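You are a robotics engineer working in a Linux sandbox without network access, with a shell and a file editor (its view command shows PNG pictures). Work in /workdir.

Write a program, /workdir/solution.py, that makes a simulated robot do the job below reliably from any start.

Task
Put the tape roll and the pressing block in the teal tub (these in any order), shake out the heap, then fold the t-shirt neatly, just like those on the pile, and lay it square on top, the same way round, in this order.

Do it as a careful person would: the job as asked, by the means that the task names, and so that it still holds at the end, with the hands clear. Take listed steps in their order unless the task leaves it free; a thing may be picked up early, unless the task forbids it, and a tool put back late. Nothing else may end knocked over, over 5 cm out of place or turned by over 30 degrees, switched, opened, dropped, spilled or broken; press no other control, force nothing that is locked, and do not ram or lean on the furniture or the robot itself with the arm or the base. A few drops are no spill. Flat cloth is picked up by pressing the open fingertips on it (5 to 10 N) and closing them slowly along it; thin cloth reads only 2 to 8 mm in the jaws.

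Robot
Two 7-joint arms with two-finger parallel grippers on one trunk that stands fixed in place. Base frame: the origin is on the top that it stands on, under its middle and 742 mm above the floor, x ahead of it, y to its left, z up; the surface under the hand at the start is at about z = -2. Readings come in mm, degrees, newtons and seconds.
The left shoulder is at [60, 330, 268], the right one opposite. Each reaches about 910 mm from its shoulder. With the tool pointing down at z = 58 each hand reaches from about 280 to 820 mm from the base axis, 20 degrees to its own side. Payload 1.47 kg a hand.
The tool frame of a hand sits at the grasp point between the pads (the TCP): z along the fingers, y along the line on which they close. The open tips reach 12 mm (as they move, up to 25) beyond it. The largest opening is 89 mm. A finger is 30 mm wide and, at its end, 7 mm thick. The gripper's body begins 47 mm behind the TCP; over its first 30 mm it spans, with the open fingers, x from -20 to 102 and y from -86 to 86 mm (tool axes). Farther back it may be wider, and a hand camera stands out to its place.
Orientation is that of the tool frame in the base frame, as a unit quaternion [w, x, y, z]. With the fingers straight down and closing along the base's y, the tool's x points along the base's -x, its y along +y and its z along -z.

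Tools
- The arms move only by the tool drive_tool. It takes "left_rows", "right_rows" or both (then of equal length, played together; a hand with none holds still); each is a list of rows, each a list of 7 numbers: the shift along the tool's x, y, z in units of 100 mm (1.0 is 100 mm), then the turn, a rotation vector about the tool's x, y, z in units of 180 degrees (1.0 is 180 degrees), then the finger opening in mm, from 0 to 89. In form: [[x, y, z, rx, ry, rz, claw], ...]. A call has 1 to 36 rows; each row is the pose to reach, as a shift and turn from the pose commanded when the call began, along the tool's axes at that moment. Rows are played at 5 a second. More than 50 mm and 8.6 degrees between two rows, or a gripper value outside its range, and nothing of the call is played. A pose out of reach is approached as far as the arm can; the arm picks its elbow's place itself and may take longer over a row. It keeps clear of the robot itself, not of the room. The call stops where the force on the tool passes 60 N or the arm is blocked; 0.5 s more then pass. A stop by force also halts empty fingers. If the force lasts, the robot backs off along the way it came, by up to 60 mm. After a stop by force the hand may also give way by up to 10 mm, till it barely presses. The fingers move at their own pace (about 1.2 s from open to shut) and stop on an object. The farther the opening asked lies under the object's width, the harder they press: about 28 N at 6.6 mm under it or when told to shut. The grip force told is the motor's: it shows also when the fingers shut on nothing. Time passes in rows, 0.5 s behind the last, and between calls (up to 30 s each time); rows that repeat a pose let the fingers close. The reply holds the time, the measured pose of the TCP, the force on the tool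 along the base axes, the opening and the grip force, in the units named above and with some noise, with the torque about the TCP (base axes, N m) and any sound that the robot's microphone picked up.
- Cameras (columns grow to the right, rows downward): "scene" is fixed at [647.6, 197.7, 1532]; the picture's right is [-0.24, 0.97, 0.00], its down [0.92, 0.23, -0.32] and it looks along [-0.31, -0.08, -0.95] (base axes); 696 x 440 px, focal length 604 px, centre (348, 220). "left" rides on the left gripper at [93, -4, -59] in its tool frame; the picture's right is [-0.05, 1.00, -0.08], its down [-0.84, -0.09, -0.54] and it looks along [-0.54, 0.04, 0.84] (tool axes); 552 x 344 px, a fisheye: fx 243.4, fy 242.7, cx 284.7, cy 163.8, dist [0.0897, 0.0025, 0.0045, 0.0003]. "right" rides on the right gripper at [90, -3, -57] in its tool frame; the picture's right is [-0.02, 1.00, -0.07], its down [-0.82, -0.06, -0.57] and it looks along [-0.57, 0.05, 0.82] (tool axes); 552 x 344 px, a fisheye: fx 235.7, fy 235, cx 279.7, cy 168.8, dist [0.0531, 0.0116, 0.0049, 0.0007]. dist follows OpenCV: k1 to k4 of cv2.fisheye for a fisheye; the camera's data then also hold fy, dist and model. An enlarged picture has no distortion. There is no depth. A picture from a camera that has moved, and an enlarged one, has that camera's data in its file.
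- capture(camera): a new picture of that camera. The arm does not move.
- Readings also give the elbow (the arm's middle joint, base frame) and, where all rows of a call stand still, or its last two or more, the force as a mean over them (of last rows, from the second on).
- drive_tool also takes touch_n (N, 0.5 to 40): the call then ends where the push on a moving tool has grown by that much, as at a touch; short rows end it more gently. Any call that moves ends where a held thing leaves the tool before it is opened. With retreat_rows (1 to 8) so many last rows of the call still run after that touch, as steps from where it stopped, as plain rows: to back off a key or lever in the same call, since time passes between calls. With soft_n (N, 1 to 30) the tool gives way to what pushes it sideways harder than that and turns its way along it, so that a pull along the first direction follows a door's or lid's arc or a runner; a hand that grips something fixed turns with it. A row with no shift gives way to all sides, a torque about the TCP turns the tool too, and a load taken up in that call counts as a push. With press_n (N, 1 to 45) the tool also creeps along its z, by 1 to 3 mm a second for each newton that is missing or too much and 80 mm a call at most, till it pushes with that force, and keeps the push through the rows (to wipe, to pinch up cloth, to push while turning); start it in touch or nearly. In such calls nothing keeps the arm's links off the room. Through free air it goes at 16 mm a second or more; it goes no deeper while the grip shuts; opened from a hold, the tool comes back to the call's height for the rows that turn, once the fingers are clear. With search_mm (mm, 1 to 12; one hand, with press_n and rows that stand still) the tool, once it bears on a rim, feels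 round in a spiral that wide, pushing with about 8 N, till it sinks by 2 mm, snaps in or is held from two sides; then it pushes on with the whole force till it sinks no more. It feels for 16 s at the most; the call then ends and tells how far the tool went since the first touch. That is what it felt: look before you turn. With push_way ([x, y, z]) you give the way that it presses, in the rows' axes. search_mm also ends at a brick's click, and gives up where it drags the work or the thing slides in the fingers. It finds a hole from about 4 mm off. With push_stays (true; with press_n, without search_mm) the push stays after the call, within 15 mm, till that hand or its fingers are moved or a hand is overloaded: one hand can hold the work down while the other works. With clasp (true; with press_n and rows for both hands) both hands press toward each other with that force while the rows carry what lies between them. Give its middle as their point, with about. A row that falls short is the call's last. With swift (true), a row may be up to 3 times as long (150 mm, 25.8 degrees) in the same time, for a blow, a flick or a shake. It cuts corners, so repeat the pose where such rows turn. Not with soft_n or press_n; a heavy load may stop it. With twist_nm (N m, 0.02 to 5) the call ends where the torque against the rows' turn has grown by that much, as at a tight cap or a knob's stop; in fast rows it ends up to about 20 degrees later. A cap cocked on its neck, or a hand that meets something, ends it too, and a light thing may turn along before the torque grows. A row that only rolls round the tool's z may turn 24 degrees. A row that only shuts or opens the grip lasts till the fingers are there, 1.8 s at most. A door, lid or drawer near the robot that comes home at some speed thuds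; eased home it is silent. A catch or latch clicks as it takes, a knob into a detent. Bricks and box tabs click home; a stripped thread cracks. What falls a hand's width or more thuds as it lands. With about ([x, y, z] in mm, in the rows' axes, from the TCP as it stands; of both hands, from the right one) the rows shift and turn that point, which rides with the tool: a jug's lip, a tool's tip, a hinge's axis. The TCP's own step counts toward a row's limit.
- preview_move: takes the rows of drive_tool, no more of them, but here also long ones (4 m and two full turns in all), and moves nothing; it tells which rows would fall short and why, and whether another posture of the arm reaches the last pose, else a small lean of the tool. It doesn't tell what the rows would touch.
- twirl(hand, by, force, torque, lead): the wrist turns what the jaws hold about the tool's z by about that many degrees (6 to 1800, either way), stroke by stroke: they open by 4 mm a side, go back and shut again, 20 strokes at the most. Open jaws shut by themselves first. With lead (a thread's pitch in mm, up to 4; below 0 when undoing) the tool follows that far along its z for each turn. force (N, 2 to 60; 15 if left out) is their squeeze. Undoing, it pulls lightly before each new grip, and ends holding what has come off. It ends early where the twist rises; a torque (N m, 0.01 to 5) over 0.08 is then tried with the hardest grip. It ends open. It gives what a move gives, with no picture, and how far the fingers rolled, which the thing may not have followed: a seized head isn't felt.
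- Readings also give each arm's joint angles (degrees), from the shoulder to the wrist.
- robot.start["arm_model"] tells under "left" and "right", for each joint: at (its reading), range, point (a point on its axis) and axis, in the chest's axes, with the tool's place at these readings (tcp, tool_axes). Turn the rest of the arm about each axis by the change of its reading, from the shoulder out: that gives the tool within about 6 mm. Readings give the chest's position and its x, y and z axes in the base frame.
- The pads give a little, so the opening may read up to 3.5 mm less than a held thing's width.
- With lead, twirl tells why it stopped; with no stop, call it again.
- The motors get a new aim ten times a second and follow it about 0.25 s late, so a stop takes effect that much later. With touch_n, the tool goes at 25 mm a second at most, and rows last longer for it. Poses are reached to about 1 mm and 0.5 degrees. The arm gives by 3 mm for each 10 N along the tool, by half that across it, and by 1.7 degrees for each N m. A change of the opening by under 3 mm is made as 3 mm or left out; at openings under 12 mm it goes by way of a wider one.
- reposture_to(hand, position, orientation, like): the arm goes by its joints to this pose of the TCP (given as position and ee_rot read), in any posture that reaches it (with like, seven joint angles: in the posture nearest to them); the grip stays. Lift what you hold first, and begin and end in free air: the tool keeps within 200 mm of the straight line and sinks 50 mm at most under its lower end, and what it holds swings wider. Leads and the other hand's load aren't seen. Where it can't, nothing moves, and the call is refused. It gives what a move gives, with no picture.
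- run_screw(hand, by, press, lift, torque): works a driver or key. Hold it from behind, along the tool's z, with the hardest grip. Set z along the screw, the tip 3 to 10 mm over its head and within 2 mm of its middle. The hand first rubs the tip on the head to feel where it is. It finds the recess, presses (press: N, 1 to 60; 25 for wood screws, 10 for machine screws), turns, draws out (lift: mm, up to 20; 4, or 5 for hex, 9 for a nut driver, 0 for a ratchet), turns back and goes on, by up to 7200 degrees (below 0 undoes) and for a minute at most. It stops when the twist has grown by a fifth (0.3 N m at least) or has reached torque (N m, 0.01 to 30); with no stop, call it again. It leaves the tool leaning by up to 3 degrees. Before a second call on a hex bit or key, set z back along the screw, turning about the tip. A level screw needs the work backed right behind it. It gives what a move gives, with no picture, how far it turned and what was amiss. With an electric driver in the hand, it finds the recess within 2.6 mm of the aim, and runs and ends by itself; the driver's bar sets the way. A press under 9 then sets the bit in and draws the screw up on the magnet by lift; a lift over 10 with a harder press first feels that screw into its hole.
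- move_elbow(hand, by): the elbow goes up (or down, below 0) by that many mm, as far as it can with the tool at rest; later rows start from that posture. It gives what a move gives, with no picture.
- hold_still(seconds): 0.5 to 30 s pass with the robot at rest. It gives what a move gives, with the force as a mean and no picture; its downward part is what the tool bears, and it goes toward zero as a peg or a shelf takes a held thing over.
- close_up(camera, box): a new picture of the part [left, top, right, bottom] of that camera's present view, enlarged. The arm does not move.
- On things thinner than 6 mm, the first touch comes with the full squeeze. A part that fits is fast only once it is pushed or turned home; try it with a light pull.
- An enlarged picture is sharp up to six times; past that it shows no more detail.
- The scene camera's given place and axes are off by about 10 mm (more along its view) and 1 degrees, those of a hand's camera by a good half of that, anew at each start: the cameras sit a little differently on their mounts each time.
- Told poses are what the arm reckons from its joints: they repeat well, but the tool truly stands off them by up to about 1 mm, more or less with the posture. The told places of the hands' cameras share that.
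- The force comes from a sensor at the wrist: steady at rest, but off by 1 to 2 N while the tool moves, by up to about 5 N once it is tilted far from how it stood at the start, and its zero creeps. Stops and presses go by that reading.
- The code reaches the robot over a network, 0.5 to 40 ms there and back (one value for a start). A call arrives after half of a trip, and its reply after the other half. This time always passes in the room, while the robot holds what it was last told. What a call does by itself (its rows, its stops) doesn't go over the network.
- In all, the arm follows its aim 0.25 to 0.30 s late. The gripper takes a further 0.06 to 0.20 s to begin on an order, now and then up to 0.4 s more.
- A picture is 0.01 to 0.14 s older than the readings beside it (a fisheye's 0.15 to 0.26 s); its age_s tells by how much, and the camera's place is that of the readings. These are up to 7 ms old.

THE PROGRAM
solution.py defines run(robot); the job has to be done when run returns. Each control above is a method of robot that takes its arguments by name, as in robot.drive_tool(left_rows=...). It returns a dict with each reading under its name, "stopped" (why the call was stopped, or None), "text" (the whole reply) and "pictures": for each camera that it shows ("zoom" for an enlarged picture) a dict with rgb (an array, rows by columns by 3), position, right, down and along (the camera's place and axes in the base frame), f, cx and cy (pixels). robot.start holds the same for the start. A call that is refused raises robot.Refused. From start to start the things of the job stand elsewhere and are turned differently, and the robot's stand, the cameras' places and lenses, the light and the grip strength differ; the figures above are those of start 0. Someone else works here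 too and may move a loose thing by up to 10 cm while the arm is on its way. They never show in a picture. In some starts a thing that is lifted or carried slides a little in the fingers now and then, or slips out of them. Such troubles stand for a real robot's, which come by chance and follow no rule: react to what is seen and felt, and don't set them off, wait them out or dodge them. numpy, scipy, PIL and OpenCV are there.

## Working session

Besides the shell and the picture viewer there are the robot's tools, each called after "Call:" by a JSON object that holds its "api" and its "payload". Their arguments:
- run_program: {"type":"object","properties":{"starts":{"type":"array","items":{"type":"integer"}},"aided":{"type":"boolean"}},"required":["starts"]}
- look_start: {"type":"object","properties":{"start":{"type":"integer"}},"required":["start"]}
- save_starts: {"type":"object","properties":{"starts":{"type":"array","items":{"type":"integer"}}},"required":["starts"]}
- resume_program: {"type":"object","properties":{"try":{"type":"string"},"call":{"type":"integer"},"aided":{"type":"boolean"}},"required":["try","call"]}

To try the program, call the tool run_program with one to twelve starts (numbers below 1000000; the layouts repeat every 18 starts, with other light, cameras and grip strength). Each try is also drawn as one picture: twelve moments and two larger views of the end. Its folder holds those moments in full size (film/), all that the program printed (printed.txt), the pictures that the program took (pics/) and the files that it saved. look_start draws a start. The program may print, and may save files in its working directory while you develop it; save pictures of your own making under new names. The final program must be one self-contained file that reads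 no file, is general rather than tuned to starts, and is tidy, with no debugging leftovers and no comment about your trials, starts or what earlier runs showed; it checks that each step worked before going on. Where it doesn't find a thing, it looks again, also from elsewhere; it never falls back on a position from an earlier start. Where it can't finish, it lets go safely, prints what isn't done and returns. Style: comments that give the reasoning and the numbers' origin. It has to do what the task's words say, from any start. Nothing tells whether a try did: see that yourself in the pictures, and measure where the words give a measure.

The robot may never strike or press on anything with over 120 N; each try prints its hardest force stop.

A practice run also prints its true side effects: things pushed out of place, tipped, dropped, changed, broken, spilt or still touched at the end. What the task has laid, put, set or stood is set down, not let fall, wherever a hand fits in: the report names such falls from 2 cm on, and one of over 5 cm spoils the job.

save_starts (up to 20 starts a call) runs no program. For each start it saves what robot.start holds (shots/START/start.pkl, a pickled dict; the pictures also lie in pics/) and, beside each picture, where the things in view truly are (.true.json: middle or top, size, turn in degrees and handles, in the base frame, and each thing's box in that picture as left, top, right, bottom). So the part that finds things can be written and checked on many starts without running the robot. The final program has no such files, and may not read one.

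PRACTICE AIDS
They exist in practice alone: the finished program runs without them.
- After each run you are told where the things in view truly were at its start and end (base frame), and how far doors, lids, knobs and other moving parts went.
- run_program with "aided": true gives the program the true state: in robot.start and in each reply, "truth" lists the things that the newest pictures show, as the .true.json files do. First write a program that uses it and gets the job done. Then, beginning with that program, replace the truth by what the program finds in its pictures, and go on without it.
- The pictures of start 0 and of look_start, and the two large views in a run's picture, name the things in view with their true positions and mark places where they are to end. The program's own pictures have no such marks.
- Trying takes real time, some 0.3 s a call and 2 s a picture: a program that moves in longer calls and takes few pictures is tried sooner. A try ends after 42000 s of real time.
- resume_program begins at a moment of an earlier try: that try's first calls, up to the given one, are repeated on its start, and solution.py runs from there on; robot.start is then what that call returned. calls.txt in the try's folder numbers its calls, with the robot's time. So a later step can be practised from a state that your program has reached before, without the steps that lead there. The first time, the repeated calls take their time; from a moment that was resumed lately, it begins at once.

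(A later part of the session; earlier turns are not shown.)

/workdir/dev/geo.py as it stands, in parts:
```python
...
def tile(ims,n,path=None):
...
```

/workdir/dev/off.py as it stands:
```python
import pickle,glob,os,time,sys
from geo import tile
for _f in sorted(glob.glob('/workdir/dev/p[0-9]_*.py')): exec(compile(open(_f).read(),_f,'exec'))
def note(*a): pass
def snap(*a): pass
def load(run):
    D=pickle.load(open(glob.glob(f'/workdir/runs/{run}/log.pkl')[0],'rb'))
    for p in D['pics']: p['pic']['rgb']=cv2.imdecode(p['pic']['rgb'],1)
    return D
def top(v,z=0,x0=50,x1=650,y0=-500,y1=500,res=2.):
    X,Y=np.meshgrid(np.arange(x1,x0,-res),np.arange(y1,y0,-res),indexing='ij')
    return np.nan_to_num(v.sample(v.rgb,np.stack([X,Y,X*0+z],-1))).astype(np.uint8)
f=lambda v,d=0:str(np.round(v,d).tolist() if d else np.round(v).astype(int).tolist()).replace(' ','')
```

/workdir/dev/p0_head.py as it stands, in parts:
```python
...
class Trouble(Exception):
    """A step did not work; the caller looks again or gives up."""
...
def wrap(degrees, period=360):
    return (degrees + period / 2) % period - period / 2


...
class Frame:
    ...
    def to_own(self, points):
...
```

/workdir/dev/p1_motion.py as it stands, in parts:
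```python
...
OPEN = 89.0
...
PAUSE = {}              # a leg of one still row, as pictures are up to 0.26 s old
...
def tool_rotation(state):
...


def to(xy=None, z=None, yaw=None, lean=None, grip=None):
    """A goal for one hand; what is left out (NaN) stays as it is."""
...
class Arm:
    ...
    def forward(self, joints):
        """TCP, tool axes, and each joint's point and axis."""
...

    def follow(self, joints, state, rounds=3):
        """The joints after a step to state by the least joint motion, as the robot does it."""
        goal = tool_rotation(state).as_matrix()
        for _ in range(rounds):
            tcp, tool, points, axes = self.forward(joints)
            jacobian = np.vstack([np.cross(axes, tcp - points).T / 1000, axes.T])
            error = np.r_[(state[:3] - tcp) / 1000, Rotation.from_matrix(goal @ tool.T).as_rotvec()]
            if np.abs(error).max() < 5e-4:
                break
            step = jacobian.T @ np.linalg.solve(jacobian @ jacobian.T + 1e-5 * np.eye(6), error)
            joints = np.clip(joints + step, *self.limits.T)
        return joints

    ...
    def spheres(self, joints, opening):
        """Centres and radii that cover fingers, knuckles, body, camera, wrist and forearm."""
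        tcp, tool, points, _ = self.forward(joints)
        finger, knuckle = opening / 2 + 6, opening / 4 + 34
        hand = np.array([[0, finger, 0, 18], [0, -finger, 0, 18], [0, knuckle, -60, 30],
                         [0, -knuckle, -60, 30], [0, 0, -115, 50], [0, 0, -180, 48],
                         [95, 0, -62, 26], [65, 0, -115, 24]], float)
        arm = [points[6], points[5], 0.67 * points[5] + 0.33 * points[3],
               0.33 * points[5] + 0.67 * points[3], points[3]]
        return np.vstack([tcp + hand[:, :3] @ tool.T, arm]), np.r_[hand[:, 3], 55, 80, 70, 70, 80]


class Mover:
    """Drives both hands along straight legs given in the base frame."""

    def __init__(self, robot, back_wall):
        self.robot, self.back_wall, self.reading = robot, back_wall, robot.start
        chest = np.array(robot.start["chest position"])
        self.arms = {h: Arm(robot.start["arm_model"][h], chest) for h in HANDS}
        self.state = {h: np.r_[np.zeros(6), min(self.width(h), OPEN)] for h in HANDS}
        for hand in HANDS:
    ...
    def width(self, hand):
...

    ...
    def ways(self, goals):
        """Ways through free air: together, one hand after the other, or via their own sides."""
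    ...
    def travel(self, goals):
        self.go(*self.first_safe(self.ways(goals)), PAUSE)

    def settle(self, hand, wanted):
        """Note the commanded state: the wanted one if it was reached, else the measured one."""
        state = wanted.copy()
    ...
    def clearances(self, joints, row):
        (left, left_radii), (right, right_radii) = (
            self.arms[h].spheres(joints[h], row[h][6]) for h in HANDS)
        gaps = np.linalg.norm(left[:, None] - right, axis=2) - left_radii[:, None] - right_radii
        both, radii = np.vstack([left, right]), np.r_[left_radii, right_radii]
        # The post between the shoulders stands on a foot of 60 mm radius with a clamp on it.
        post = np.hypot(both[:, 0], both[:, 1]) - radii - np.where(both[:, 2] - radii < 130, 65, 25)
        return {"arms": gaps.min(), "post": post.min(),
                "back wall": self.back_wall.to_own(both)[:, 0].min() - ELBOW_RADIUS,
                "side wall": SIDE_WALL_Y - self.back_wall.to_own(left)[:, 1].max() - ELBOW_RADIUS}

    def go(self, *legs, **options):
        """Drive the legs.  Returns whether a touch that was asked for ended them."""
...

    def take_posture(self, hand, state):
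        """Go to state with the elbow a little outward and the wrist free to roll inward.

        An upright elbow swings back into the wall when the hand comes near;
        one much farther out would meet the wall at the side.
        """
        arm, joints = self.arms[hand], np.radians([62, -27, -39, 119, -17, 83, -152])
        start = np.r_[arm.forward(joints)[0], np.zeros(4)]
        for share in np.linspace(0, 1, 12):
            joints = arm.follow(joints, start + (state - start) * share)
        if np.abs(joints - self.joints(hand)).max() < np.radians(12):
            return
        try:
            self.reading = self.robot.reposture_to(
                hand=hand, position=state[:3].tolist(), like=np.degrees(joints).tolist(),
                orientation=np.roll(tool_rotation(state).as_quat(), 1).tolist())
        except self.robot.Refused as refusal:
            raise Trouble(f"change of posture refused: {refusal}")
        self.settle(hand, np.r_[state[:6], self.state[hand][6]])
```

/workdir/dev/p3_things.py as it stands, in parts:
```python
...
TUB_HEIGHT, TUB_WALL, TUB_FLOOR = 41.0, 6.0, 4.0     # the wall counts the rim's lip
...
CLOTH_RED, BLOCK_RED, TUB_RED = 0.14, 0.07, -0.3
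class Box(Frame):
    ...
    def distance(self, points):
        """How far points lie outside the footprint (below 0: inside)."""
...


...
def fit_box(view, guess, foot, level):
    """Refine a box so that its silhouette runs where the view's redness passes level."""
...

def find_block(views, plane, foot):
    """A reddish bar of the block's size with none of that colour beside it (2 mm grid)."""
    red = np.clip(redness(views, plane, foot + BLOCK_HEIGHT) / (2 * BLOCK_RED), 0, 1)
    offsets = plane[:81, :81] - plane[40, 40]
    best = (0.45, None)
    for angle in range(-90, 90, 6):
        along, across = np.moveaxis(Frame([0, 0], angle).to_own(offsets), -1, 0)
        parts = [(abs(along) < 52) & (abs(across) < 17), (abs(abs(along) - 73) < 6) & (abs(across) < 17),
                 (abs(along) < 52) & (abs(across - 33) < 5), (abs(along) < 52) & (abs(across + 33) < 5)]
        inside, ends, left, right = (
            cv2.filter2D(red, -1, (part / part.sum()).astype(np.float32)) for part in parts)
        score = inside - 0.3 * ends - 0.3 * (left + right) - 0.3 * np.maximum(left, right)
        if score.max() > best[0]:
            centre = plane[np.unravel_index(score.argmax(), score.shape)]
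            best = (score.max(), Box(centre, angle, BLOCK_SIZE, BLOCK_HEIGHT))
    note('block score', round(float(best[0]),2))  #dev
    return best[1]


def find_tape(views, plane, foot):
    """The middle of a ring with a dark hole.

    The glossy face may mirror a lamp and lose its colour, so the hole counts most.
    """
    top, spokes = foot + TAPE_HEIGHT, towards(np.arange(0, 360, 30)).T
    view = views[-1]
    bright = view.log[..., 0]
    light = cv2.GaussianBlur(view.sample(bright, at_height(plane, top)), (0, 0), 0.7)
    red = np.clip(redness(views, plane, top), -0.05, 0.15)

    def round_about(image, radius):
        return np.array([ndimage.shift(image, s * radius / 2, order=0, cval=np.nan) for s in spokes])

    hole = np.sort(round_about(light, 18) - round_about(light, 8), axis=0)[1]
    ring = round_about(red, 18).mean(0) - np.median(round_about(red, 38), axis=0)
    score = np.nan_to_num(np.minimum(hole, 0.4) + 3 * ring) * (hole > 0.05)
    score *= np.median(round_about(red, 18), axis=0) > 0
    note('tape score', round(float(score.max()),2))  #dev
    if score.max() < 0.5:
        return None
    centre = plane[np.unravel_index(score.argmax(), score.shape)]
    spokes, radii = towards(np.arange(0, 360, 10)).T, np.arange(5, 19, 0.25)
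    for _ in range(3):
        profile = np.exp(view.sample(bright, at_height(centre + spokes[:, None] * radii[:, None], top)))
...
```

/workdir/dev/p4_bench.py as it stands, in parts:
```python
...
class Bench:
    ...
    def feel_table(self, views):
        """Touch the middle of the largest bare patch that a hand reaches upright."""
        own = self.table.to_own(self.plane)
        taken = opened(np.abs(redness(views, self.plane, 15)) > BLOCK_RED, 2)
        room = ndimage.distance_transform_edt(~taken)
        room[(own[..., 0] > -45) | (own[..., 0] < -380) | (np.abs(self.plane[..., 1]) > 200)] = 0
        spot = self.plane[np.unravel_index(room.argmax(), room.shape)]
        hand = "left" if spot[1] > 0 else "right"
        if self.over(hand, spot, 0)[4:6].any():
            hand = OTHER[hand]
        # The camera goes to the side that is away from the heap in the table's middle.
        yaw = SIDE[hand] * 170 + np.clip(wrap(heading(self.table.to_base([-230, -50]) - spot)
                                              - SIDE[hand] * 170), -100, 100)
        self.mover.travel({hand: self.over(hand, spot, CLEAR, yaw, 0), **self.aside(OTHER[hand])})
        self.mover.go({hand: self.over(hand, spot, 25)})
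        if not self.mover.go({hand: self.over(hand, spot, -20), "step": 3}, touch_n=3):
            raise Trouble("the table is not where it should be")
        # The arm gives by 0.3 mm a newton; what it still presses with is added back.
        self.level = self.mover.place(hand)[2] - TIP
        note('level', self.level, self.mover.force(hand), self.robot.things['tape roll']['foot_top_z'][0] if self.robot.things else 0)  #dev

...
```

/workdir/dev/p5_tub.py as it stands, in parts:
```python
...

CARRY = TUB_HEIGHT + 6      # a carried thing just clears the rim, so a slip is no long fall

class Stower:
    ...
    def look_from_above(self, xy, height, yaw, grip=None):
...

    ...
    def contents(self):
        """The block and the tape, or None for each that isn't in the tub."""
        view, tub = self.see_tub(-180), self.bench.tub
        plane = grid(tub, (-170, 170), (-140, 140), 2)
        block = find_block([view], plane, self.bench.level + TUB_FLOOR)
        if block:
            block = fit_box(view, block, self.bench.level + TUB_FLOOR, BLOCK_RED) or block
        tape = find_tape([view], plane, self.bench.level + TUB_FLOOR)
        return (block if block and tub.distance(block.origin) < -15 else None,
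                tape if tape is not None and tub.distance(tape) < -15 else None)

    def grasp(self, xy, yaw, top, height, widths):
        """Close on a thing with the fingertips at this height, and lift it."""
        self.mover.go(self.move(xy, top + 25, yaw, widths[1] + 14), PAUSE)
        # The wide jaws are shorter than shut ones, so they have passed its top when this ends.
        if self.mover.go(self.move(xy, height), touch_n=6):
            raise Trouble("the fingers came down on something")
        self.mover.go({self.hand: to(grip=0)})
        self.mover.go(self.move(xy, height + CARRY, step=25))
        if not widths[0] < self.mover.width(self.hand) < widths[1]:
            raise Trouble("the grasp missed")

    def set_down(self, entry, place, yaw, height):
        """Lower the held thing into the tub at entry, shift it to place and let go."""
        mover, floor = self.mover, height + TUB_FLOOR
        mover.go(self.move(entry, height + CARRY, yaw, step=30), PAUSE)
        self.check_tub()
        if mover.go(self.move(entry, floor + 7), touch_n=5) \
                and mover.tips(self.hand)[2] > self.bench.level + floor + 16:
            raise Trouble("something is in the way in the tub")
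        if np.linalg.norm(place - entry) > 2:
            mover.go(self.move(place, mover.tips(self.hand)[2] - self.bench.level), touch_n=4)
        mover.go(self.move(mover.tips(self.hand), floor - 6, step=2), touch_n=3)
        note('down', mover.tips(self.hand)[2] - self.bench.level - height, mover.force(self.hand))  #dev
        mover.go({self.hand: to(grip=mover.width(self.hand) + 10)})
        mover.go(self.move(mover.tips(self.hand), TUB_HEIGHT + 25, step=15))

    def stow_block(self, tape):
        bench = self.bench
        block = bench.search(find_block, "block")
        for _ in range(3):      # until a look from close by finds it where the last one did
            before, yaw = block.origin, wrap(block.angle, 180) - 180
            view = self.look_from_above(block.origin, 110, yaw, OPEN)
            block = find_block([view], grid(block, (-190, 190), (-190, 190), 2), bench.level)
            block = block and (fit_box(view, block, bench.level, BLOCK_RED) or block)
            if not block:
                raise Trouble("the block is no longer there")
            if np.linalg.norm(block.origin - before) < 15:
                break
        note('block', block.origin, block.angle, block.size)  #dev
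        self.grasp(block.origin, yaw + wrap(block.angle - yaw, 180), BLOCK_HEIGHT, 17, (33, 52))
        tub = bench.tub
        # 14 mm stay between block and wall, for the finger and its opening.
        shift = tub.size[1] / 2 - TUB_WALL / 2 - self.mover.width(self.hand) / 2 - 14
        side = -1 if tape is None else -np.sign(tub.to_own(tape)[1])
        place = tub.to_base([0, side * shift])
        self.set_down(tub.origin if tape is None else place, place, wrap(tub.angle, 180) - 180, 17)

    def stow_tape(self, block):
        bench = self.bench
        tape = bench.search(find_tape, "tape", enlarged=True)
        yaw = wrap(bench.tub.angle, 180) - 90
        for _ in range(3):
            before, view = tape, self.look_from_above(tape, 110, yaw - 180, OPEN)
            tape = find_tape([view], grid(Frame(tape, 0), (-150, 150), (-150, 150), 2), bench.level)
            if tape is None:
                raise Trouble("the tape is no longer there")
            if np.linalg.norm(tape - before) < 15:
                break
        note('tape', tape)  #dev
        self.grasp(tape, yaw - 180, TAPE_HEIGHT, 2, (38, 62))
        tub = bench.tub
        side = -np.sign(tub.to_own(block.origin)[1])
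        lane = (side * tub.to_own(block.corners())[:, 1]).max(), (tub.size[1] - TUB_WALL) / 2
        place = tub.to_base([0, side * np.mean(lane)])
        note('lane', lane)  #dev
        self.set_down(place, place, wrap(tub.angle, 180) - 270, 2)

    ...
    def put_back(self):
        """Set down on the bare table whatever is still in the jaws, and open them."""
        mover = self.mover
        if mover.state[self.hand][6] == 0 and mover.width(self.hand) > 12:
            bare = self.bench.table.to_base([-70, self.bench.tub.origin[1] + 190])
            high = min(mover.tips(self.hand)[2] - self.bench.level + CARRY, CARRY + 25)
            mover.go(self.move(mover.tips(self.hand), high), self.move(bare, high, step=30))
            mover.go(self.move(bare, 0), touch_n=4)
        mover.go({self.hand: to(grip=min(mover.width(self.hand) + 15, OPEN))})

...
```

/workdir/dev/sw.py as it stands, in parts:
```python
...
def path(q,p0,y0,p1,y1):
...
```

```bash
cd /workdir/runs; lg(){ sed 's/ T .*//' $1/log.txt | cut -c1-200; }; lg 009_start2 | head -16; echo; lg 009_start6 | sed -n 8,45p; echo; lg 009_start9 | grep '^\*'; echo; lg 009_start10 | grep -E '^\*|grasp' | head -50
```

```text
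  #1 2.1|2 get_ready<run l[437,468,272]F0,0,0 w88.9 r[320,-150,430]F0,0,0 w88.9  
  #2 3.7|3 take_posture<get_ready l[437,468,272]F0,0,0 w88.9 r[321,-150,429]F0,0,0 w88.9  
  #3 10.1|8 take_posture<get_ready l[321,150,430]F0,0,0 w88.9 r[321,-150,430]F0,0,0 w88.9  
  #4 11.1|9 travel<get_ready l[321,150,430]F0,0,0 w88.9 r[321,-150,430]F0,0,0 w88.9  
  #7 12.2|11 travel<get_ready l[321,150,430]F0,0,0 w88.9 r[321,-150,430]F0,0,0 w88.9  
  #10 15.7|15 travel<get_ready l[310,230,330]F0,0,0 w88.9 r[310,-230,330]F0,0,0 w88.9  
  #13 19.3|19 travel<get_ready l[340,170,300]F0,0,0 w88.9 r[340,-170,300]F0,0,0 w88.9  
  #16 22.6|22 travel<get_ready l[311,200,300]F0,0,0 w88.9 r[310,-200,300]F0,0,0 w88.9  
* #18 calib 1405 846 0.9 [-0.5, -0.5, 1.5, 0.0, -0.8, 0.3, 0.6, 0.4, 0.9, 0.3, 0.0, 0.8]
  #19 31.4|32 travel<feel_table l[330,340,254]F0,0,0 w88.9 r[111,164,154]F0,0,0 w0.0  
  #20 32.1|33 feel_table<get_ready l[330,340,254]F0,0,0 w88.9 r[110,164,129]F0,0,0 w0.0  
* #20 CRASH Traceback (most recent call last):
  File "solution.py", line 933, in run
    try: _run(r)
         ~~~~^^^
  File "solution.py", line 895, in run

  #16 17.4|19 travel<get_ready l[427,200,299]F0,0,0 w88.8 r[428,-200,300]F0,0,0 w88.8  
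* #18 calib 968 639 0.7 [0.0, -0.4, 0.0, -1.1, -0.9, -1.1, 0.6, 1.1, 1.3, -0.1, -0.2, 0.5]
  #19 25.0|28 travel<feel_table l[254,-197,154]F0,0,0 w0.0 r[448,-340,254]F0,0,0 w88.8  
  #20 26.1|29 feel_table<get_ready l[254,-197,49]F0,0,0 w0.0 r[448,-340,254]F0,0,0 w88.8  
  #21 28.8|31 feel_table<get_ready l[255,-198,24]F0,0,1 w0.0 r[448,-340,254]F0,0,0 w88.8 stopped in row 11 (left hand): the force on the tool changed by as much as was asked; the commanded pose now l 
* #21 level 0.2 [-0.2, 0.3, 0.7] 0.0
  #22 35.1|37 travel<look_from_above l[447,341,254]F0,0,0 w0.0 r[410,-379,224]F0,0,0 w88.8  
* #23 tub [409.1, -388.2] -4.2 [196.0, 144.9]
* #23 block score 0.5
* #23 tape score 0.0
  #24 42.8|44 travel<search l[437,150,430]F0,0,0 w88.8 r[439,-150,430]F0,0,0 w88.8  
* #26 block score 0.7
  #27 51.0|52 travel<look_from_above l[447,341,254]F0,0,0 w88.8 r[501,-130,134]F0,0,0 w88.8  
* #28 block score 0.8
* #28 block [501.4, -132.2] -0.5 [123.4, 46.6]
  #29 52.4|54 grasp<stow_block l[447,341,254]F0,0,0 w88.8 r[502,-133,86]F0,0,0 w65.9  
  #30 54.8|55 grasp<stow_block l[447,341,254]F0,0,0 w88.8 r[502,-132,41]F0,0,0 w65.9  
  #31 56.7|57 grasp<stow_block l[447,341,254]F0,0,0 w88.8 r[502,-132,41]F0,0,0 w47.2  
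  #32 57.6|58 grasp<stow_block l[447,341,254]F0,0,0 w88.8 r[502,-132,88]F0,0,-1 w47.2  
  #33 60.4|61 set_down<stow_block l[447,341,254]F0,0,0 w88.8 r[408,-388,88]F0,0,-1 w47.2  
* #34 check tub 22
  #35 62.5|64 set_down<stow_block l[447,341,254]F0,0,0 w88.8 r[409,-388,52]F0,0,-1 w47.2  
  #36 64.3|66 set_down<stow_block l[447,341,254]F0,0,0 w88.8 r[406,-419,52]F0,0,-1 w47.2  
  #37 66.0|68 set_down<stow_block l[447,341,254]F0,0,0 w88.8 r[407,-419,46]F-1,0,2 w47.2 stopped in row 6 (right hand): the force on the tool changed by as much as was asked; the commanded pose now l 
* #37 down 4.4 [-0.8, -0.1, 2.0]
  #38 67.3|70 set_down<stow_block l[447,341,254]F0,0,0 w88.8 r[406,-419,46]F0,0,0 w57.5  
  #39 68.5|71 put_back<stow_both l[447,341,254]F0,0,0 w88.8 r[406,-419,46]F0,0,0 w72.4  
* #39 objection the right arm can't reach [ 407. -419.   82. -184.]
* #39 objection the right arm can't reach [ 407. -419.   82. -184.]
* #39 objection the right arm can't reach [ 407. -419.   82. -184.]
* #39 objection the right arm can't reach [ 407. -419.   82. -184.]
* #39 objection the right arm can't reach [ 407. -419.   82. -184.]
  #40 69.7|72 put_back<stow_both l[447,341,254]F0,0,0 w88.8 r[406,-419,46]F0,0,0 w87.2  
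* #40 objection the right arm can't reach [ 407. -419.   82. -184.]
* #40 objection the right arm can't reach [ 407. -419.   82. -184.]
* #40 objection the right arm can't reach [ 407. -419.   82. -184.]
* #40 objection the right arm can't reach [ 407. -419.   82. -184.]
* #40 objection the right arm can't reach [ 407. -419.   82. -184.]

* #18 calib 1030 665 0.7 [0.6, 0.3, -1.0, -1.2, -0.7, 1.0, 1.1, 0.1, -1.4, -1.3, 0.2, 0.1]
* #21 level -3.1 [0.1, 0.5, 0.8] -4.0
* #23 tub [444.6, -316.5] 28.6 [199.4, 134.4]
* #23 block score 0.4
* #23 tape score 0.0
* #26 block score 0.9
* #28 block score 0.9
* #28 block [502.3, 6.7] -87.7 [108.6, 41.1]
* #34 check tub 0
* #37 down 9.9 [0.2, -0.1, -0.7]
* #41 tub [440.0, -330.7] 26.5 [199.7, 134.7]
* #41 block score 1.0
* #41 tape score 0.0
* #44 tape score 0.8
* #46 tape score 0.8
* #46 tape [446.0, -119.9]
* #50 lane (np.float64(3.0201433969017684), np.float64(64.35689612201371))
* #52 check tub 0
* #54 down 3.2 [0.5, -0.3, 0.9]
* #58 tub [440.5, -330.9] 26.3 [198.8, 134.4]
* #58 block score 0.8
* #58 tape score 1.0
* #58 done

* #18 calib 1508 954 0.8 [-0.4, -0.1, -1.4, -0.3, -0.3, 0.6, 0.8, -0.2, 0.9, -0.7, 0.9, 0.5]
* #21 level -4.3 [0.0, 0.5, 1.4] -5.0
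* #23 tub [329.9, -350.7] 0.2 [179.8, 132.8]
* #23 block score 0.7
* #23 tape score 0.0
* #26 block score 0.9
* #28 block score 0.8
* #30 block score 0.6
* #32 block score 0.6
* #32 block [387.5, 150.0] 66.0 [116.0, 44.0]
  #33 57.4|60 grasp<stow_block l[331,339,249]F0,0,1 w88.5 r[387,150,82]F0,0,0 w66.0  
  #34 59.7|66 grasp<stow_block l[331,339,249]F0,0,0 w88.5 r[387,151,40]F0,0,4 w66.3  
  #35 62.9|85 grasp<stow_block l[331,339,249]F0,0,0 w88.5 r[387,152,43]F-1,0,9 w7.2  
  #36 63.8|91 grasp<stow_block l[331,339,249]F0,0,1 w88.5 r[387,147,78]F0,0,0 w5.7  
* #39 tub [329.7, -350.9] 0.4 [179.9, 132.8]
* #39 block score 0.7
* #39 tape score 0.0
* #42 block score 0.9
* #44 block score 0.8
* #46 block score 0.6
* #48 block score 0.4
* #51 tub [329.7, -351.1] 0.2 [179.6, 132.4]
* #51 block score 0.7
* #51 tape score 0.3
* #54 block score 0.9
* #56 block score 0.8
* #58 block score 0.7
* #60 block score 0.4
* #63 tub [329.7, -350.8] 0.3 [179.6, 132.9]
* #63 block score 0.8
* #63 tape score 0.2
* #66 block score 0.9
* #68 block score 0.8
* #70 block score 0.6
* #72 block score 0.5
* #72 block [356.9, -119.8] -66.0 [116.0, 44.0]
  #73 140.5|182 grasp<stow_block l[331,340,250]F0,0,0 w88.5 r[358,-120,81]F0,0,0 w66.0  
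  #74 142.8|185 grasp<stow_block l[331,340,250]F0,0,0 w88.5 r[358,-119,47]F-1,0,2 w66.3 stopped in row 1 (right hand): the force on the tool changed by as much as was asked; the commanded pose now l 
* #77 tub [330.4, -351.7] 0.3 [179.5, 132.2]
* #77 block score 0.8
* #77 tape score 0.0
* #80 block score 0.9
* #82 block score 0.8
* #82 objection the right arm can't reach [ 347.   89.  130. -186.]
* #82 objection the right arm can't reach [ 347.   89.  130. -186.]
* #82 objection the right arm can't reach [ 347.   89.  130. -186.]
* #82 objection the right arm can't reach [ 347.   89.  130. -186.]
* #82 objection the right arm can't reach [ 347.   89.  130. -186.]
* #85 tub [328.5, -351.6] 0.3 [179.4, 132.4]
* #85 block score 0.7
```

View /workdir/runs/009_start10/film.png

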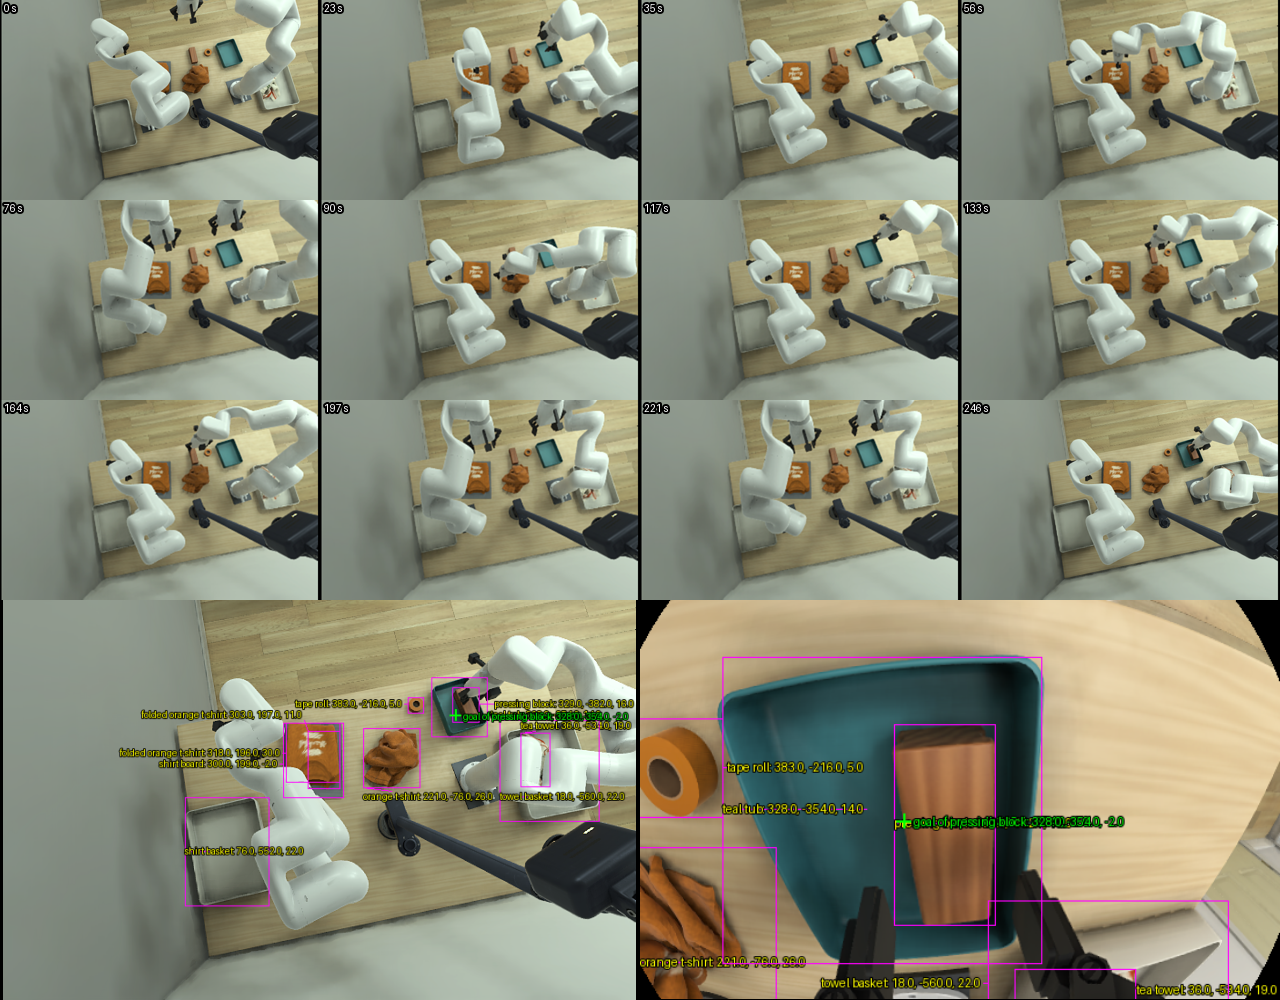

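```bash
cd /workdir/dev && cat > /tmp/a.py <<'E'
import sys; sys.path.insert(0,'/workdir/dev')
from off import *
D=load('009_start6')
for i,c in enumerate(D['calls'][:39]):
    if 'left_position' in c[3]: print(i+1,f(c[3]['left_joint angles']),f(c[3]['left_elbow']),f(c[3]['right_joint angles']),f(c[3]['right_elbow']),f(c[3]['right_position']))
D=load('009_start10')
for i,c in enumerate(D['calls']):
    if 'left_position' in c[3] and c[3]['left_position'][2]>420: print(i+1,f(c[3]['left_joint angles']),f(c[3]['right_joint angles']))
print(load('009_start2')['calls'][19][3]['text'][-400:])
L=pickle.load(open('layouts.pkl','rb'))
for s,(o,a,T,S) in L.items():
    print(s,*[T[n]['size'] if n in T else None for n in ('teal tub','pressing block','tape roll')])
print([t for t in D['pics'][-1]['things'].values() if 'tub' in t['name']],[t for c in D['calls'] for t in c[3].get('truth',[]) if 'tub' in t['name'] and 'centre' in t][:1])
D=load('009_start9')
tile([p['pic']['rgb'] for p in D['pics'] if p['n'] in (28,34,46,52,58,41)],2,'/tmp/a.png')
E
python3 /tmp/a.py
```

```text
1 [64,-41,-25,124,-16,94,-137] [11,482,519] [32,9,-14,71,10,119,-158] [150,-288,549] [438,-150,430]
2 [64,-41,-25,124,-16,94,-137] [11,482,519] [57,13,-45,69,15,121,-163] [147,-265,545] [437,-150,430]
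3 [62,14,-52,70,17,121,-165] [144,259,545] [57,13,-45,69,15,121,-163] [147,-264,545] [438,-150,430]
4 [62,14,-52,70,17,121,-165] [144,259,545] [57,13,-45,69,15,121,-163] [147,-264,545] [438,-150,430]
7 [62,14,-52,70,17,121,-165] [144,259,545] [57,13,-45,69,15,121,-163] [147,-264,545] [437,-150,430]
10 [55,-28,-37,123,-5,76,-68] [28,430,547] [50,-27,-34,123,-3,76,-70] [23,-420,549] [427,-230,329]
13 [37,-18,-12,125,-9,63,29] [36,362,563] [34,-17,-9,125,-8,64,28] [34,-357,563] [458,-170,300]
16 [26,-17,-6,123,-2,75,106] [28,351,563] [23,-17,-3,123,-1,75,105] [28,-347,563] [428,-200,300]
19 [58,22,14,101,-6,58,-36] [134,189,520] [17,-17,-16,130,-5,67,73] [27,-355,563] [448,-340,254]
20 [58,32,12,106,-10,44,-34] [153,156,491] [17,-17,-16,130,-5,67,73] [27,-355,563] [448,-340,254]
21 [59,34,12,106,-10,41,-34] [158,147,481] [19,-18,-19,130,-6,67,74] [27,-360,562] [448,-340,254]
22 [12,-17,-12,130,-4,67,72] [25,348,563] [27,-26,-31,139,-14,65,5] [-7,-395,551] [410,-379,224]
24 [35,10,-18,70,10,119,-159] [150,285,548] [52,12,-39,69,14,120,-162] [148,-270,546] [439,-150,430]
27 [13,-17,-13,130,-4,67,72] [26,350,563] [71,14,-49,121,14,50,14] [131,-243,544] [501,-130,134]
29 [13,-17,-13,130,-4,67,72] [26,350,563] [69,21,-47,124,23,44,8] [145,-214,529] [502,-133,86]
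30 [13,-17,-13,130,-4,67,72] [26,350,563] [65,27,-41,124,29,39,4] [162,-193,512] [502,-132,41]
31 [13,-17,-13,130,-4,67,72] [26,350,563] [65,27,-41,124,29,39,4] [162,-194,512] [502,-132,41]
32 [13,-17,-13,130,-4,67,72] [26,350,563] [68,20,-46,123,21,44,9] [145,-218,530] [502,-132,88]
33 [13,-17,-13,130,-4,67,72] [26,350,563] [53,-16,-64,151,-24,40,13] [61,-408,555] [408,-388,88]
35 [13,-17,-13,130,-4,67,72] [26,350,563] [64,-5,-75,152,-10,29,2] [101,-362,561] [409,-388,52]
36 [13,-17,-13,130,-4,67,72] [26,350,563] [66,-4,-82,152,-9,29,-3] [102,-365,561] [406,-419,52]
37 [13,-17,-13,130,-4,67,72] [26,350,563] [68,4,-81,152,9,28,-16] [119,-322,560] [407,-419,46]
38 [13,-17,-13,130,-4,67,72] [26,350,563] [68,4,-81,152,9,28,-16] [119,-322,560] [406,-419,46]
39 [13,-17,-13,130,-4,67,72] [26,350,563] [68,4,-81,152,9,28,-16] [119,-322,560] [406,-419,46]
3 [66,-16,-31,96,4,114,-142] [66,-16,-32,96,4,114,-142]
4 [66,-16,-31,96,4,114,-142] [66,-16,-32,96,4,114,-142]
7 [66,-16,-31,96,4,114,-142] [66,-16,-32,96,4,114,-142]
24 [40,-13,-11,96,8,114,-148] [53,-14,-21,96,6,114,-146]
40 [41,-13,-12,96,8,114,-148] [57,-14,-25,96,6,114,-145]
52 [41,-13,-12,96,8,114,-148] [107,-31,-55,95,-9,115,-124]
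64 [41,-13,-12,96,8,114,-148] [135,-58,-52,93,-27,124,-97]
78 [42,-13,-13,96,8,114,-148] [147,-70,-45,92,-34,132,-84]
86 [42,-13,-13,96,8,114,-147] [148,-71,-44,91,-34,133,-82]
98 [42,-13,-13,96,8,114,-148] [156,-77,-38,90,-38,138,-74]
110 [44,-13,-14,96,7,114,-147] [158,-78,-36,89,-40,140,-72]
joint angles: [38.1, 18.0, 48.8, 118.6, -17.5, 50.9, -13.3]
right_elbow: [132.9, -222.9, 536.0]
right hand out of reach, approached as far as the arm can: row 1 (row 1: the arm would meet the other arm; short by 10.0 mm and 0.0 degrees)
right joints allow a turn about the tool's z of: [200.0, -190.0]
chest position: [0.1, -0.1, 268.0]
chest axes: [[1.0, 0.0, 0.0], [0.0, 1.0, 0.0], [0.0, 0.0, 1.0]]
0 [128.0, 174.0] [112.0, 43.0, 36.0] [48.0, 48.0, 19.0]
1 [134.0, 179.0] [123.0, 47.0, 35.0] [51.0, 51.0, 19.0]
2 [132.0, 178.0] [114.0, 43.0, 38.0] [54.0, 54.0, 21.0]
3 [124.0, 176.0] [120.0, 45.0, 38.0] [50.0, 50.0, 19.0]
4 [129.0, 179.0] [111.0, 42.0, 35.0] [54.0, 54.0, 21.0]
5 [137.0, 187.0] [110.0, 42.0, 35.0] [48.0, 48.0, 19.0]
6 [135.0, 193.0] [124.0, 47.0, 38.0] [52.0, 52.0, 20.0]
7 [120.0, 184.0] [124.0, 47.0, 34.0] [50.0, 50.0, 22.0]
8 [133.0, 186.0] [123.0, 47.0, 38.0] [48.0, 48.0, 21.0]
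9 [124.0, 188.0] [109.0, 41.0, 37.0] [53.0, 53.0, 21.0]
10 [124.0, 172.0] [113.0, 43.0, 34.0] [52.0, 52.0, 20.0]
11 [136.0, 172.0] [110.0, 42.0, 35.0] [48.0, 48.0, 21.0]
12 [123.0, 170.0] [117.0, 44.0, 36.0] [49.0, 49.0, 20.0]
13 [130.0, 183.0] [121.0, 46.0, 34.0] [48.0, 48.0, 19.0]
14 [127.0, 191.0] [108.0, 41.0, 34.0] [52.0, 52.0, 18.0]
15 [121.0, 180.0] [124.0, 47.0, 38.0] [50.0, 50.0, 21.0]
16 [121.0, 182.0] [110.0, 42.0, 34.0] [49.0, 49.0, 19.0]
17 [134.0, 187.0] [108.0, 41.0, 37.0] [56.0, 56.0, 21.0]
[{'name': 'teal tub', 'top': [328.0, -351.0, -2.0], 'size': [124.0, 172.0], 'yaw': 90.0}] [{'name': 'teal tub', 'centre': [328.0, -351.0, 14.0], 'size': [136.0, 184.0, 40.0], 'yaw': 90.0, 'tilt': 0, 'foot_top_z': [-5.0, 34.0]}]
```

View /tmp/a.png

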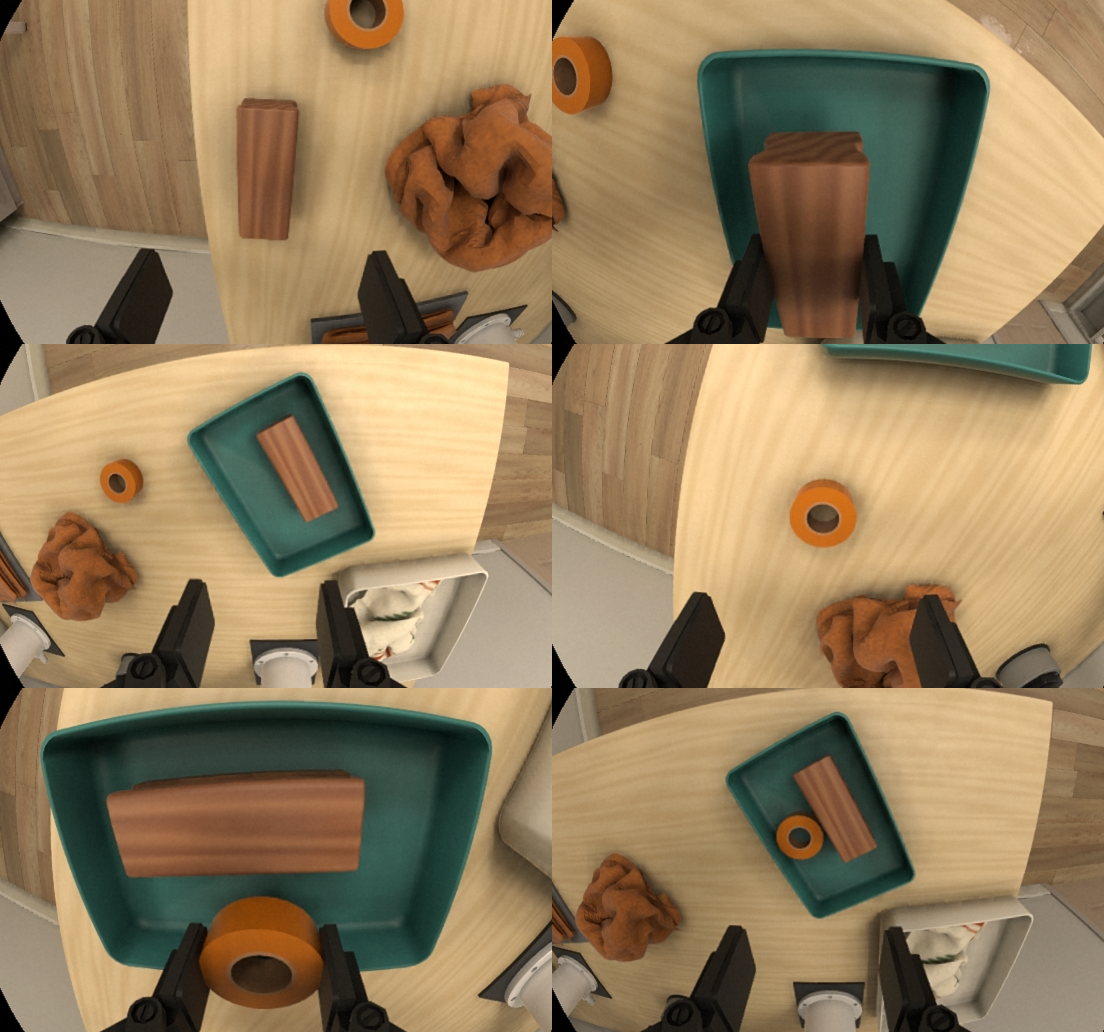

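```bash
cd /workdir/dev && cat > /tmp/a.py <<'E'
import sys; sys.path.insert(0,'/workdir/dev')
from off import *
for r,a,b in (('009_start9',32,42),('009_start6',33,41),('009_start10',118,126)):
  D=load(r)
  for i,c in list(enumerate(D['calls']))[a:b]:
    if 'left_position' in c[3]: print(i+1,c[3]['right_position'],c[3]['right_contact_force'],c[3]['right_gripper_width'],(c[3]['stopped'] or '')[:60],[(t['name'][:4],t.get('centre'),t.get('tilt')) for t in c[3].get('truth',[]) if t['name'] in('teal tub','pressing block') and 'centre' in t])
E
python3 /tmp/a.py; sed -n 1,200p ../runs/009_start9/calls.txt | sed -n 33,40p | cut -c1-250
```

```text
33 [443.9, -316.7, 85.2] [0.4, -0.4, -0.9] 41.2  [('pres', [444.0, -316.0, 56.0], 0), ('teal', [440.0, -331.0, 17.0], 0)]
35 [443.9, -317.2, 49.0] [0.3, 0.0, -0.8] 41.2  [('pres', [444.0, -317.0, 20.0], 0), ('teal', [440.0, -331.0, 17.0], 0)]
36 [457.9, -343.1, 48.5] [0.1, -0.6, -1.1] 41.2  [('pres', [458.0, -342.0, 20.0], 0), ('teal', [440.0, -331.0, 17.0], 0)]
37 [458.4, -342.9, 47.8] [0.2, -0.1, -0.7] 41.2 stopped in row 3 (right hand): the force on the tool changed [('pres', [458.0, -342.0, 19.0], 0), ('teal', [440.0, -331.0, 17.0], 0)]
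38 [458.4, -342.9, 47.7] [0.3, 0.1, -0.2] 50.8  [('pres', [458.0, -342.0, 19.0], 0), ('teal', [440.0, -331.0, 17.0], 0)]
39 [457.7, -343.1, 86.9] [0.2, -0.2, -0.4] 50.8  [('pres', [458.0, -342.0, 19.0], 0), ('teal', [440.0, -331.0, 17.0], 0)]
40 [443.9, -315.9, 220.8] [0.4, -0.4, 0.2] 50.8  [('pres', [458.0, -342.0, 19.0], 0), ('teal', [440.0, -331.0, 17.0], 0)]
42 [381.0, -148.8, 429.7] [1.8, -0.2, 0.7] 88.8  [('pres', [458.0, -342.0, 19.0], 0)]
35 [408.6, -387.6, 51.9] [-0.1, -0.1, -0.9] 47.2  [('pres', [408.0, -387.0, 29.0], 0), ('teal', [411.0, -389.0, 20.0], 0)]
36 [405.9, -419.2, 51.8] [-0.2, -0.1, -1.1] 47.2  [('pres', [406.0, -419.0, 29.0], 0), ('teal', [411.0, -389.0, 20.0], 0)]
37 [406.6, -418.9, 45.6] [-0.8, -0.1, 2.0] 47.2 stopped in row 6 (right hand): the force on the tool changed [('pres', [406.0, -419.0, 23.0], 0), ('teal', [411.0, -389.0, 20.0], 0)]
38 [406.5, -418.8, 45.6] [-0.1, 0.3, 0.0] 57.5  [('pres', [406.0, -420.0, 23.0], 0), ('teal', [411.0, -391.0, 20.0], 0)]
39 [406.5, -418.7, 45.5] [0.0, 0.5, 0.3] 72.4  [('pres', [406.0, -426.0, 23.0], 0), ('teal', [410.0, -398.0, 20.0], 0)]
40 [406.5, -418.8, 45.5] [0.0, 0.0, 0.1] 87.2  [('pres', [405.0, -432.0, 23.0], 0), ('teal', [410.0, -405.0, 20.0], 0)]
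41 [406.5, -418.7, 45.5] [0.0, 0.0, 0.2] 87.2  [('pres', [405.0, -432.0, 23.0], 0), ('teal', [410.0, -405.0, 20.0], 0)]
119 [328.7, -351.4, 84.1] [0.1, 0.2, -1.6] 42.9  [('pres', [329.0, -351.0, 59.0], 0), ('teal', [328.0, -351.0, 14.0], 0)]
121 [328.5, -351.2, 47.9] [0.1, 0.0, -1.2] 42.9  [('pres', [329.0, -351.0, 23.0], 0), ('teal', [328.0, -351.0, 14.0], 0)]
122 [328.5, -379.6, 47.3] [-0.1, 0.6, -1.7] 42.9  [('pres', [329.0, -380.0, 22.0], 0), ('teal', [328.0, -351.0, 14.0], 0)]
123 [328.9, -379.2, 41.2] [0.3, 0.1, -0.9] 42.9 stopped in row 6 (right hand): the force on the tool changed [('pres', [329.0, -379.0, 16.0], 0), ('teal', [328.0, -351.0, 14.0], 0)]
124 [328.8, -379.0, 41.1] [0.1, 1.2, 0.3] 52.5  [('pres', [329.0, -382.0, 16.0], 0), ('teal', [328.0, -354.0, 14.0], 0)]
125 [328.8, -379.2, 85.3] [0.3, 0.2, -0.3] 52.5  [('pres', [329.0, -382.0, 16.0], 0), ('teal', [328.0, -354.0, 14.0], 0)]
33 68.0 s drive_tool
34 68.0 s capture
35 70.1 s drive_tool
36 71.8 s drive_tool
37 72.9 s drive_tool
38 74.1 s drive_tool
39 75.2 s drive_tool
40 77.2 s drive_tool
```

```bash
cd /workdir/dev && cat > ed.py <<'E'
def sub(fn,a,b,n=1):
    s=open(fn).read(); assert s.count(a)>=1,(fn,a); assert n!=1 or s.count(a)==1,('many',fn,a); open(fn,'w').write(s.replace(a,b))
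def between(fn,a,b,new):
    s=open(fn).read(); i=s.index(a); j=s.index(b,i+1) if b else len(s); open(fn,'w').write(s[:i]+new+s[j:])
E
python3 - <<'E'
from ed import *
F='p1_motion.py'
sub(F,'rounds=3','rounds=6')
between(F,'        arm = [points[6]','class Mover','''        shoulder, elbow, wrist = points[0], points[3], points[5]
        arm = [points[6], wrist, (2 * wrist + elbow) / 3, (wrist + 2 * elbow) / 3, elbow,
               (elbow + shoulder) / 2, shoulder, shoulder - [0, 0, 100], shoulder - [0, 0, 200]]
        return (np.vstack([tcp + hand[:, :3] @ tool.T, arm]),
                np.r_[hand[:, 3], 55, 80, 70, 70, 80, 70, 85, 85, 85])


''')
sub(F,'body, camera, wrist and forearm','body and camera, then the arm')
sub(F,'''        return {"arms": gaps.min(), "post": post.min(),''','''        own = min((np.linalg.norm(arm[:8, None] - arm[-3:], axis=2) - left_radii[:8, None] - 80).min()
                  for arm in (left, right))
        return {"arms": gaps.min(), "post": post.min(), "own base": own,''')
between(F,'    def take_posture',None,'''    def take_posture(self, hand, state):
        """Go to state with the elbow upright and the wrist free to roll inward.

        Along rows the elbow drifts sideways bit by bit, and would end up in a wall.
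        """
        arm, joints = self.arms[hand], np.radians([45, -10, 0, 115, 0, 75, -135])
        start = np.r_[arm.forward(joints)[0], np.zeros(4)]
        for share in np.linspace(0, 1, 12):
            joints[2] *= 0.5
            joints = arm.follow(joints, start + (state - start) * share)
        elbow_off = arm.forward(joints)[2][3] - arm.forward(self.joints(hand))[2][3]
        if np.abs(joints - self.joints(hand)).max() < np.radians(30) and np.linalg.norm(elbow_off) < 60:
            return
        try:
            self.reading = self.robot.reposture_to(
                hand=hand, position=state[:3].tolist(), like=np.degrees(joints).tolist(),
                orientation=np.roll(tool_rotation(state).as_quat(), 1).tolist())
        except self.robot.Refused as refusal:
            note('posture refused', refusal)  #dev
            return      # each later move is checked from the posture that the arm really has
        self.settle(hand, np.r_[state[:6], self.state[hand][6]])


''')
sub(F,'''self.ways(goals)), PAUSE)
''','''self.ways(goals)), PAUSE)
        for hand in goals:
            self.take_posture(hand, self.state[hand])
''')
F='p3_things.py'
sub(F,'def find_block(views, plane, foot):','def find_block(views, plane, foot, where=True):')
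sub(F,"        if score.max() > best[0]:\n            centre","        score *= where\n        if score.max() > best[0]:\n            centre")
sub(F,'def find_tape(views, plane, foot):','def find_tape(views, plane, foot, where=True):')
sub(F,'* (hole > 0.05)','* (hole > 0.05) * where')
F='p4_bench.py'
between(F,'        room[(own','        # The camera goes','''        room[(own[..., 0] > -45) | (self.plane[..., 0] < 280) | (np.abs(self.plane[..., 1]) > 200)] = 0
        spot = self.plane[np.unravel_index(room.argmax(), room.shape)]
        hand = "left" if spot[1] > -50 else "right"
''')
sub(F,"        # The arm gives by 0.3 mm a newton; what it still presses with is added back.\n","")
F='p5_tub.py'
sub(F,'TUB_HEIGHT + 6      #','TUB_HEIGHT + 12     #')
between(F,'        block = find_block([view], plane, self','    def grasp','''        floor, inside = self.bench.level + TUB_FLOOR, tub.distance(plane) < -15
        block = find_block([view], plane, floor, inside)
        if block:
            block = fit_box(view, block, floor, BLOCK_RED) or block
        return block, find_tape([view], plane, floor, inside)

    def find_again(self, finder, xy, yaw):
        """Look from close by, as someone may have moved the thing while the arm was on its way."""
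        view, plane = self.look_from_above(xy, 110, yaw, OPEN), self.bench.plane
        found = finder([view], plane, self.bench.level, np.linalg.norm(plane - xy, axis=-1) < 20)
        if found is None:
            raise Trouble("the thing is no longer where it was")
        return view, found

''')
between(F,'        for _ in range(3):      # until',"        note('block'",'''        yaw = wrap(block.angle, 180) - 180
        view, block = self.find_again(find_block, block.origin, yaw)
        block = fit_box(view, block, bench.level, BLOCK_RED) or block
''')
between(F,'        yaw = wrap(bench.tub.angle, 180) - 90',"        note('tape'",'''        # The jaws close along the tub's nearest wall, which may leave no room for a finger.
        beside = np.argmax(np.abs(bench.tub.to_own(tape)) - bench.tub.size / 2)
        yaw = wrap(bench.tub.angle, 180) - 180 + 90 * beside
        _, tape = self.find_again(find_tape, tape, yaw)
''')
sub(F,'self.grasp(tape, yaw - 180,','self.grasp(tape, yaw,')
sub(F,'wrap(tub.angle, 180) - 270','wrap(tub.angle, 180) - 90')
sub(F,'mover.width(self.hand) + 10)','mover.width(self.hand) + 8)')
sub(F,'''        mover.go({self.hand: to(grip=min(mover.width(self.hand) + 15, OPEN))})''','''        if mover.state[self.hand][6] == 0:
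            mover.go({self.hand: to(grip=mover.width(self.hand) + 15)})''')
E
```

```text
(no output)
```

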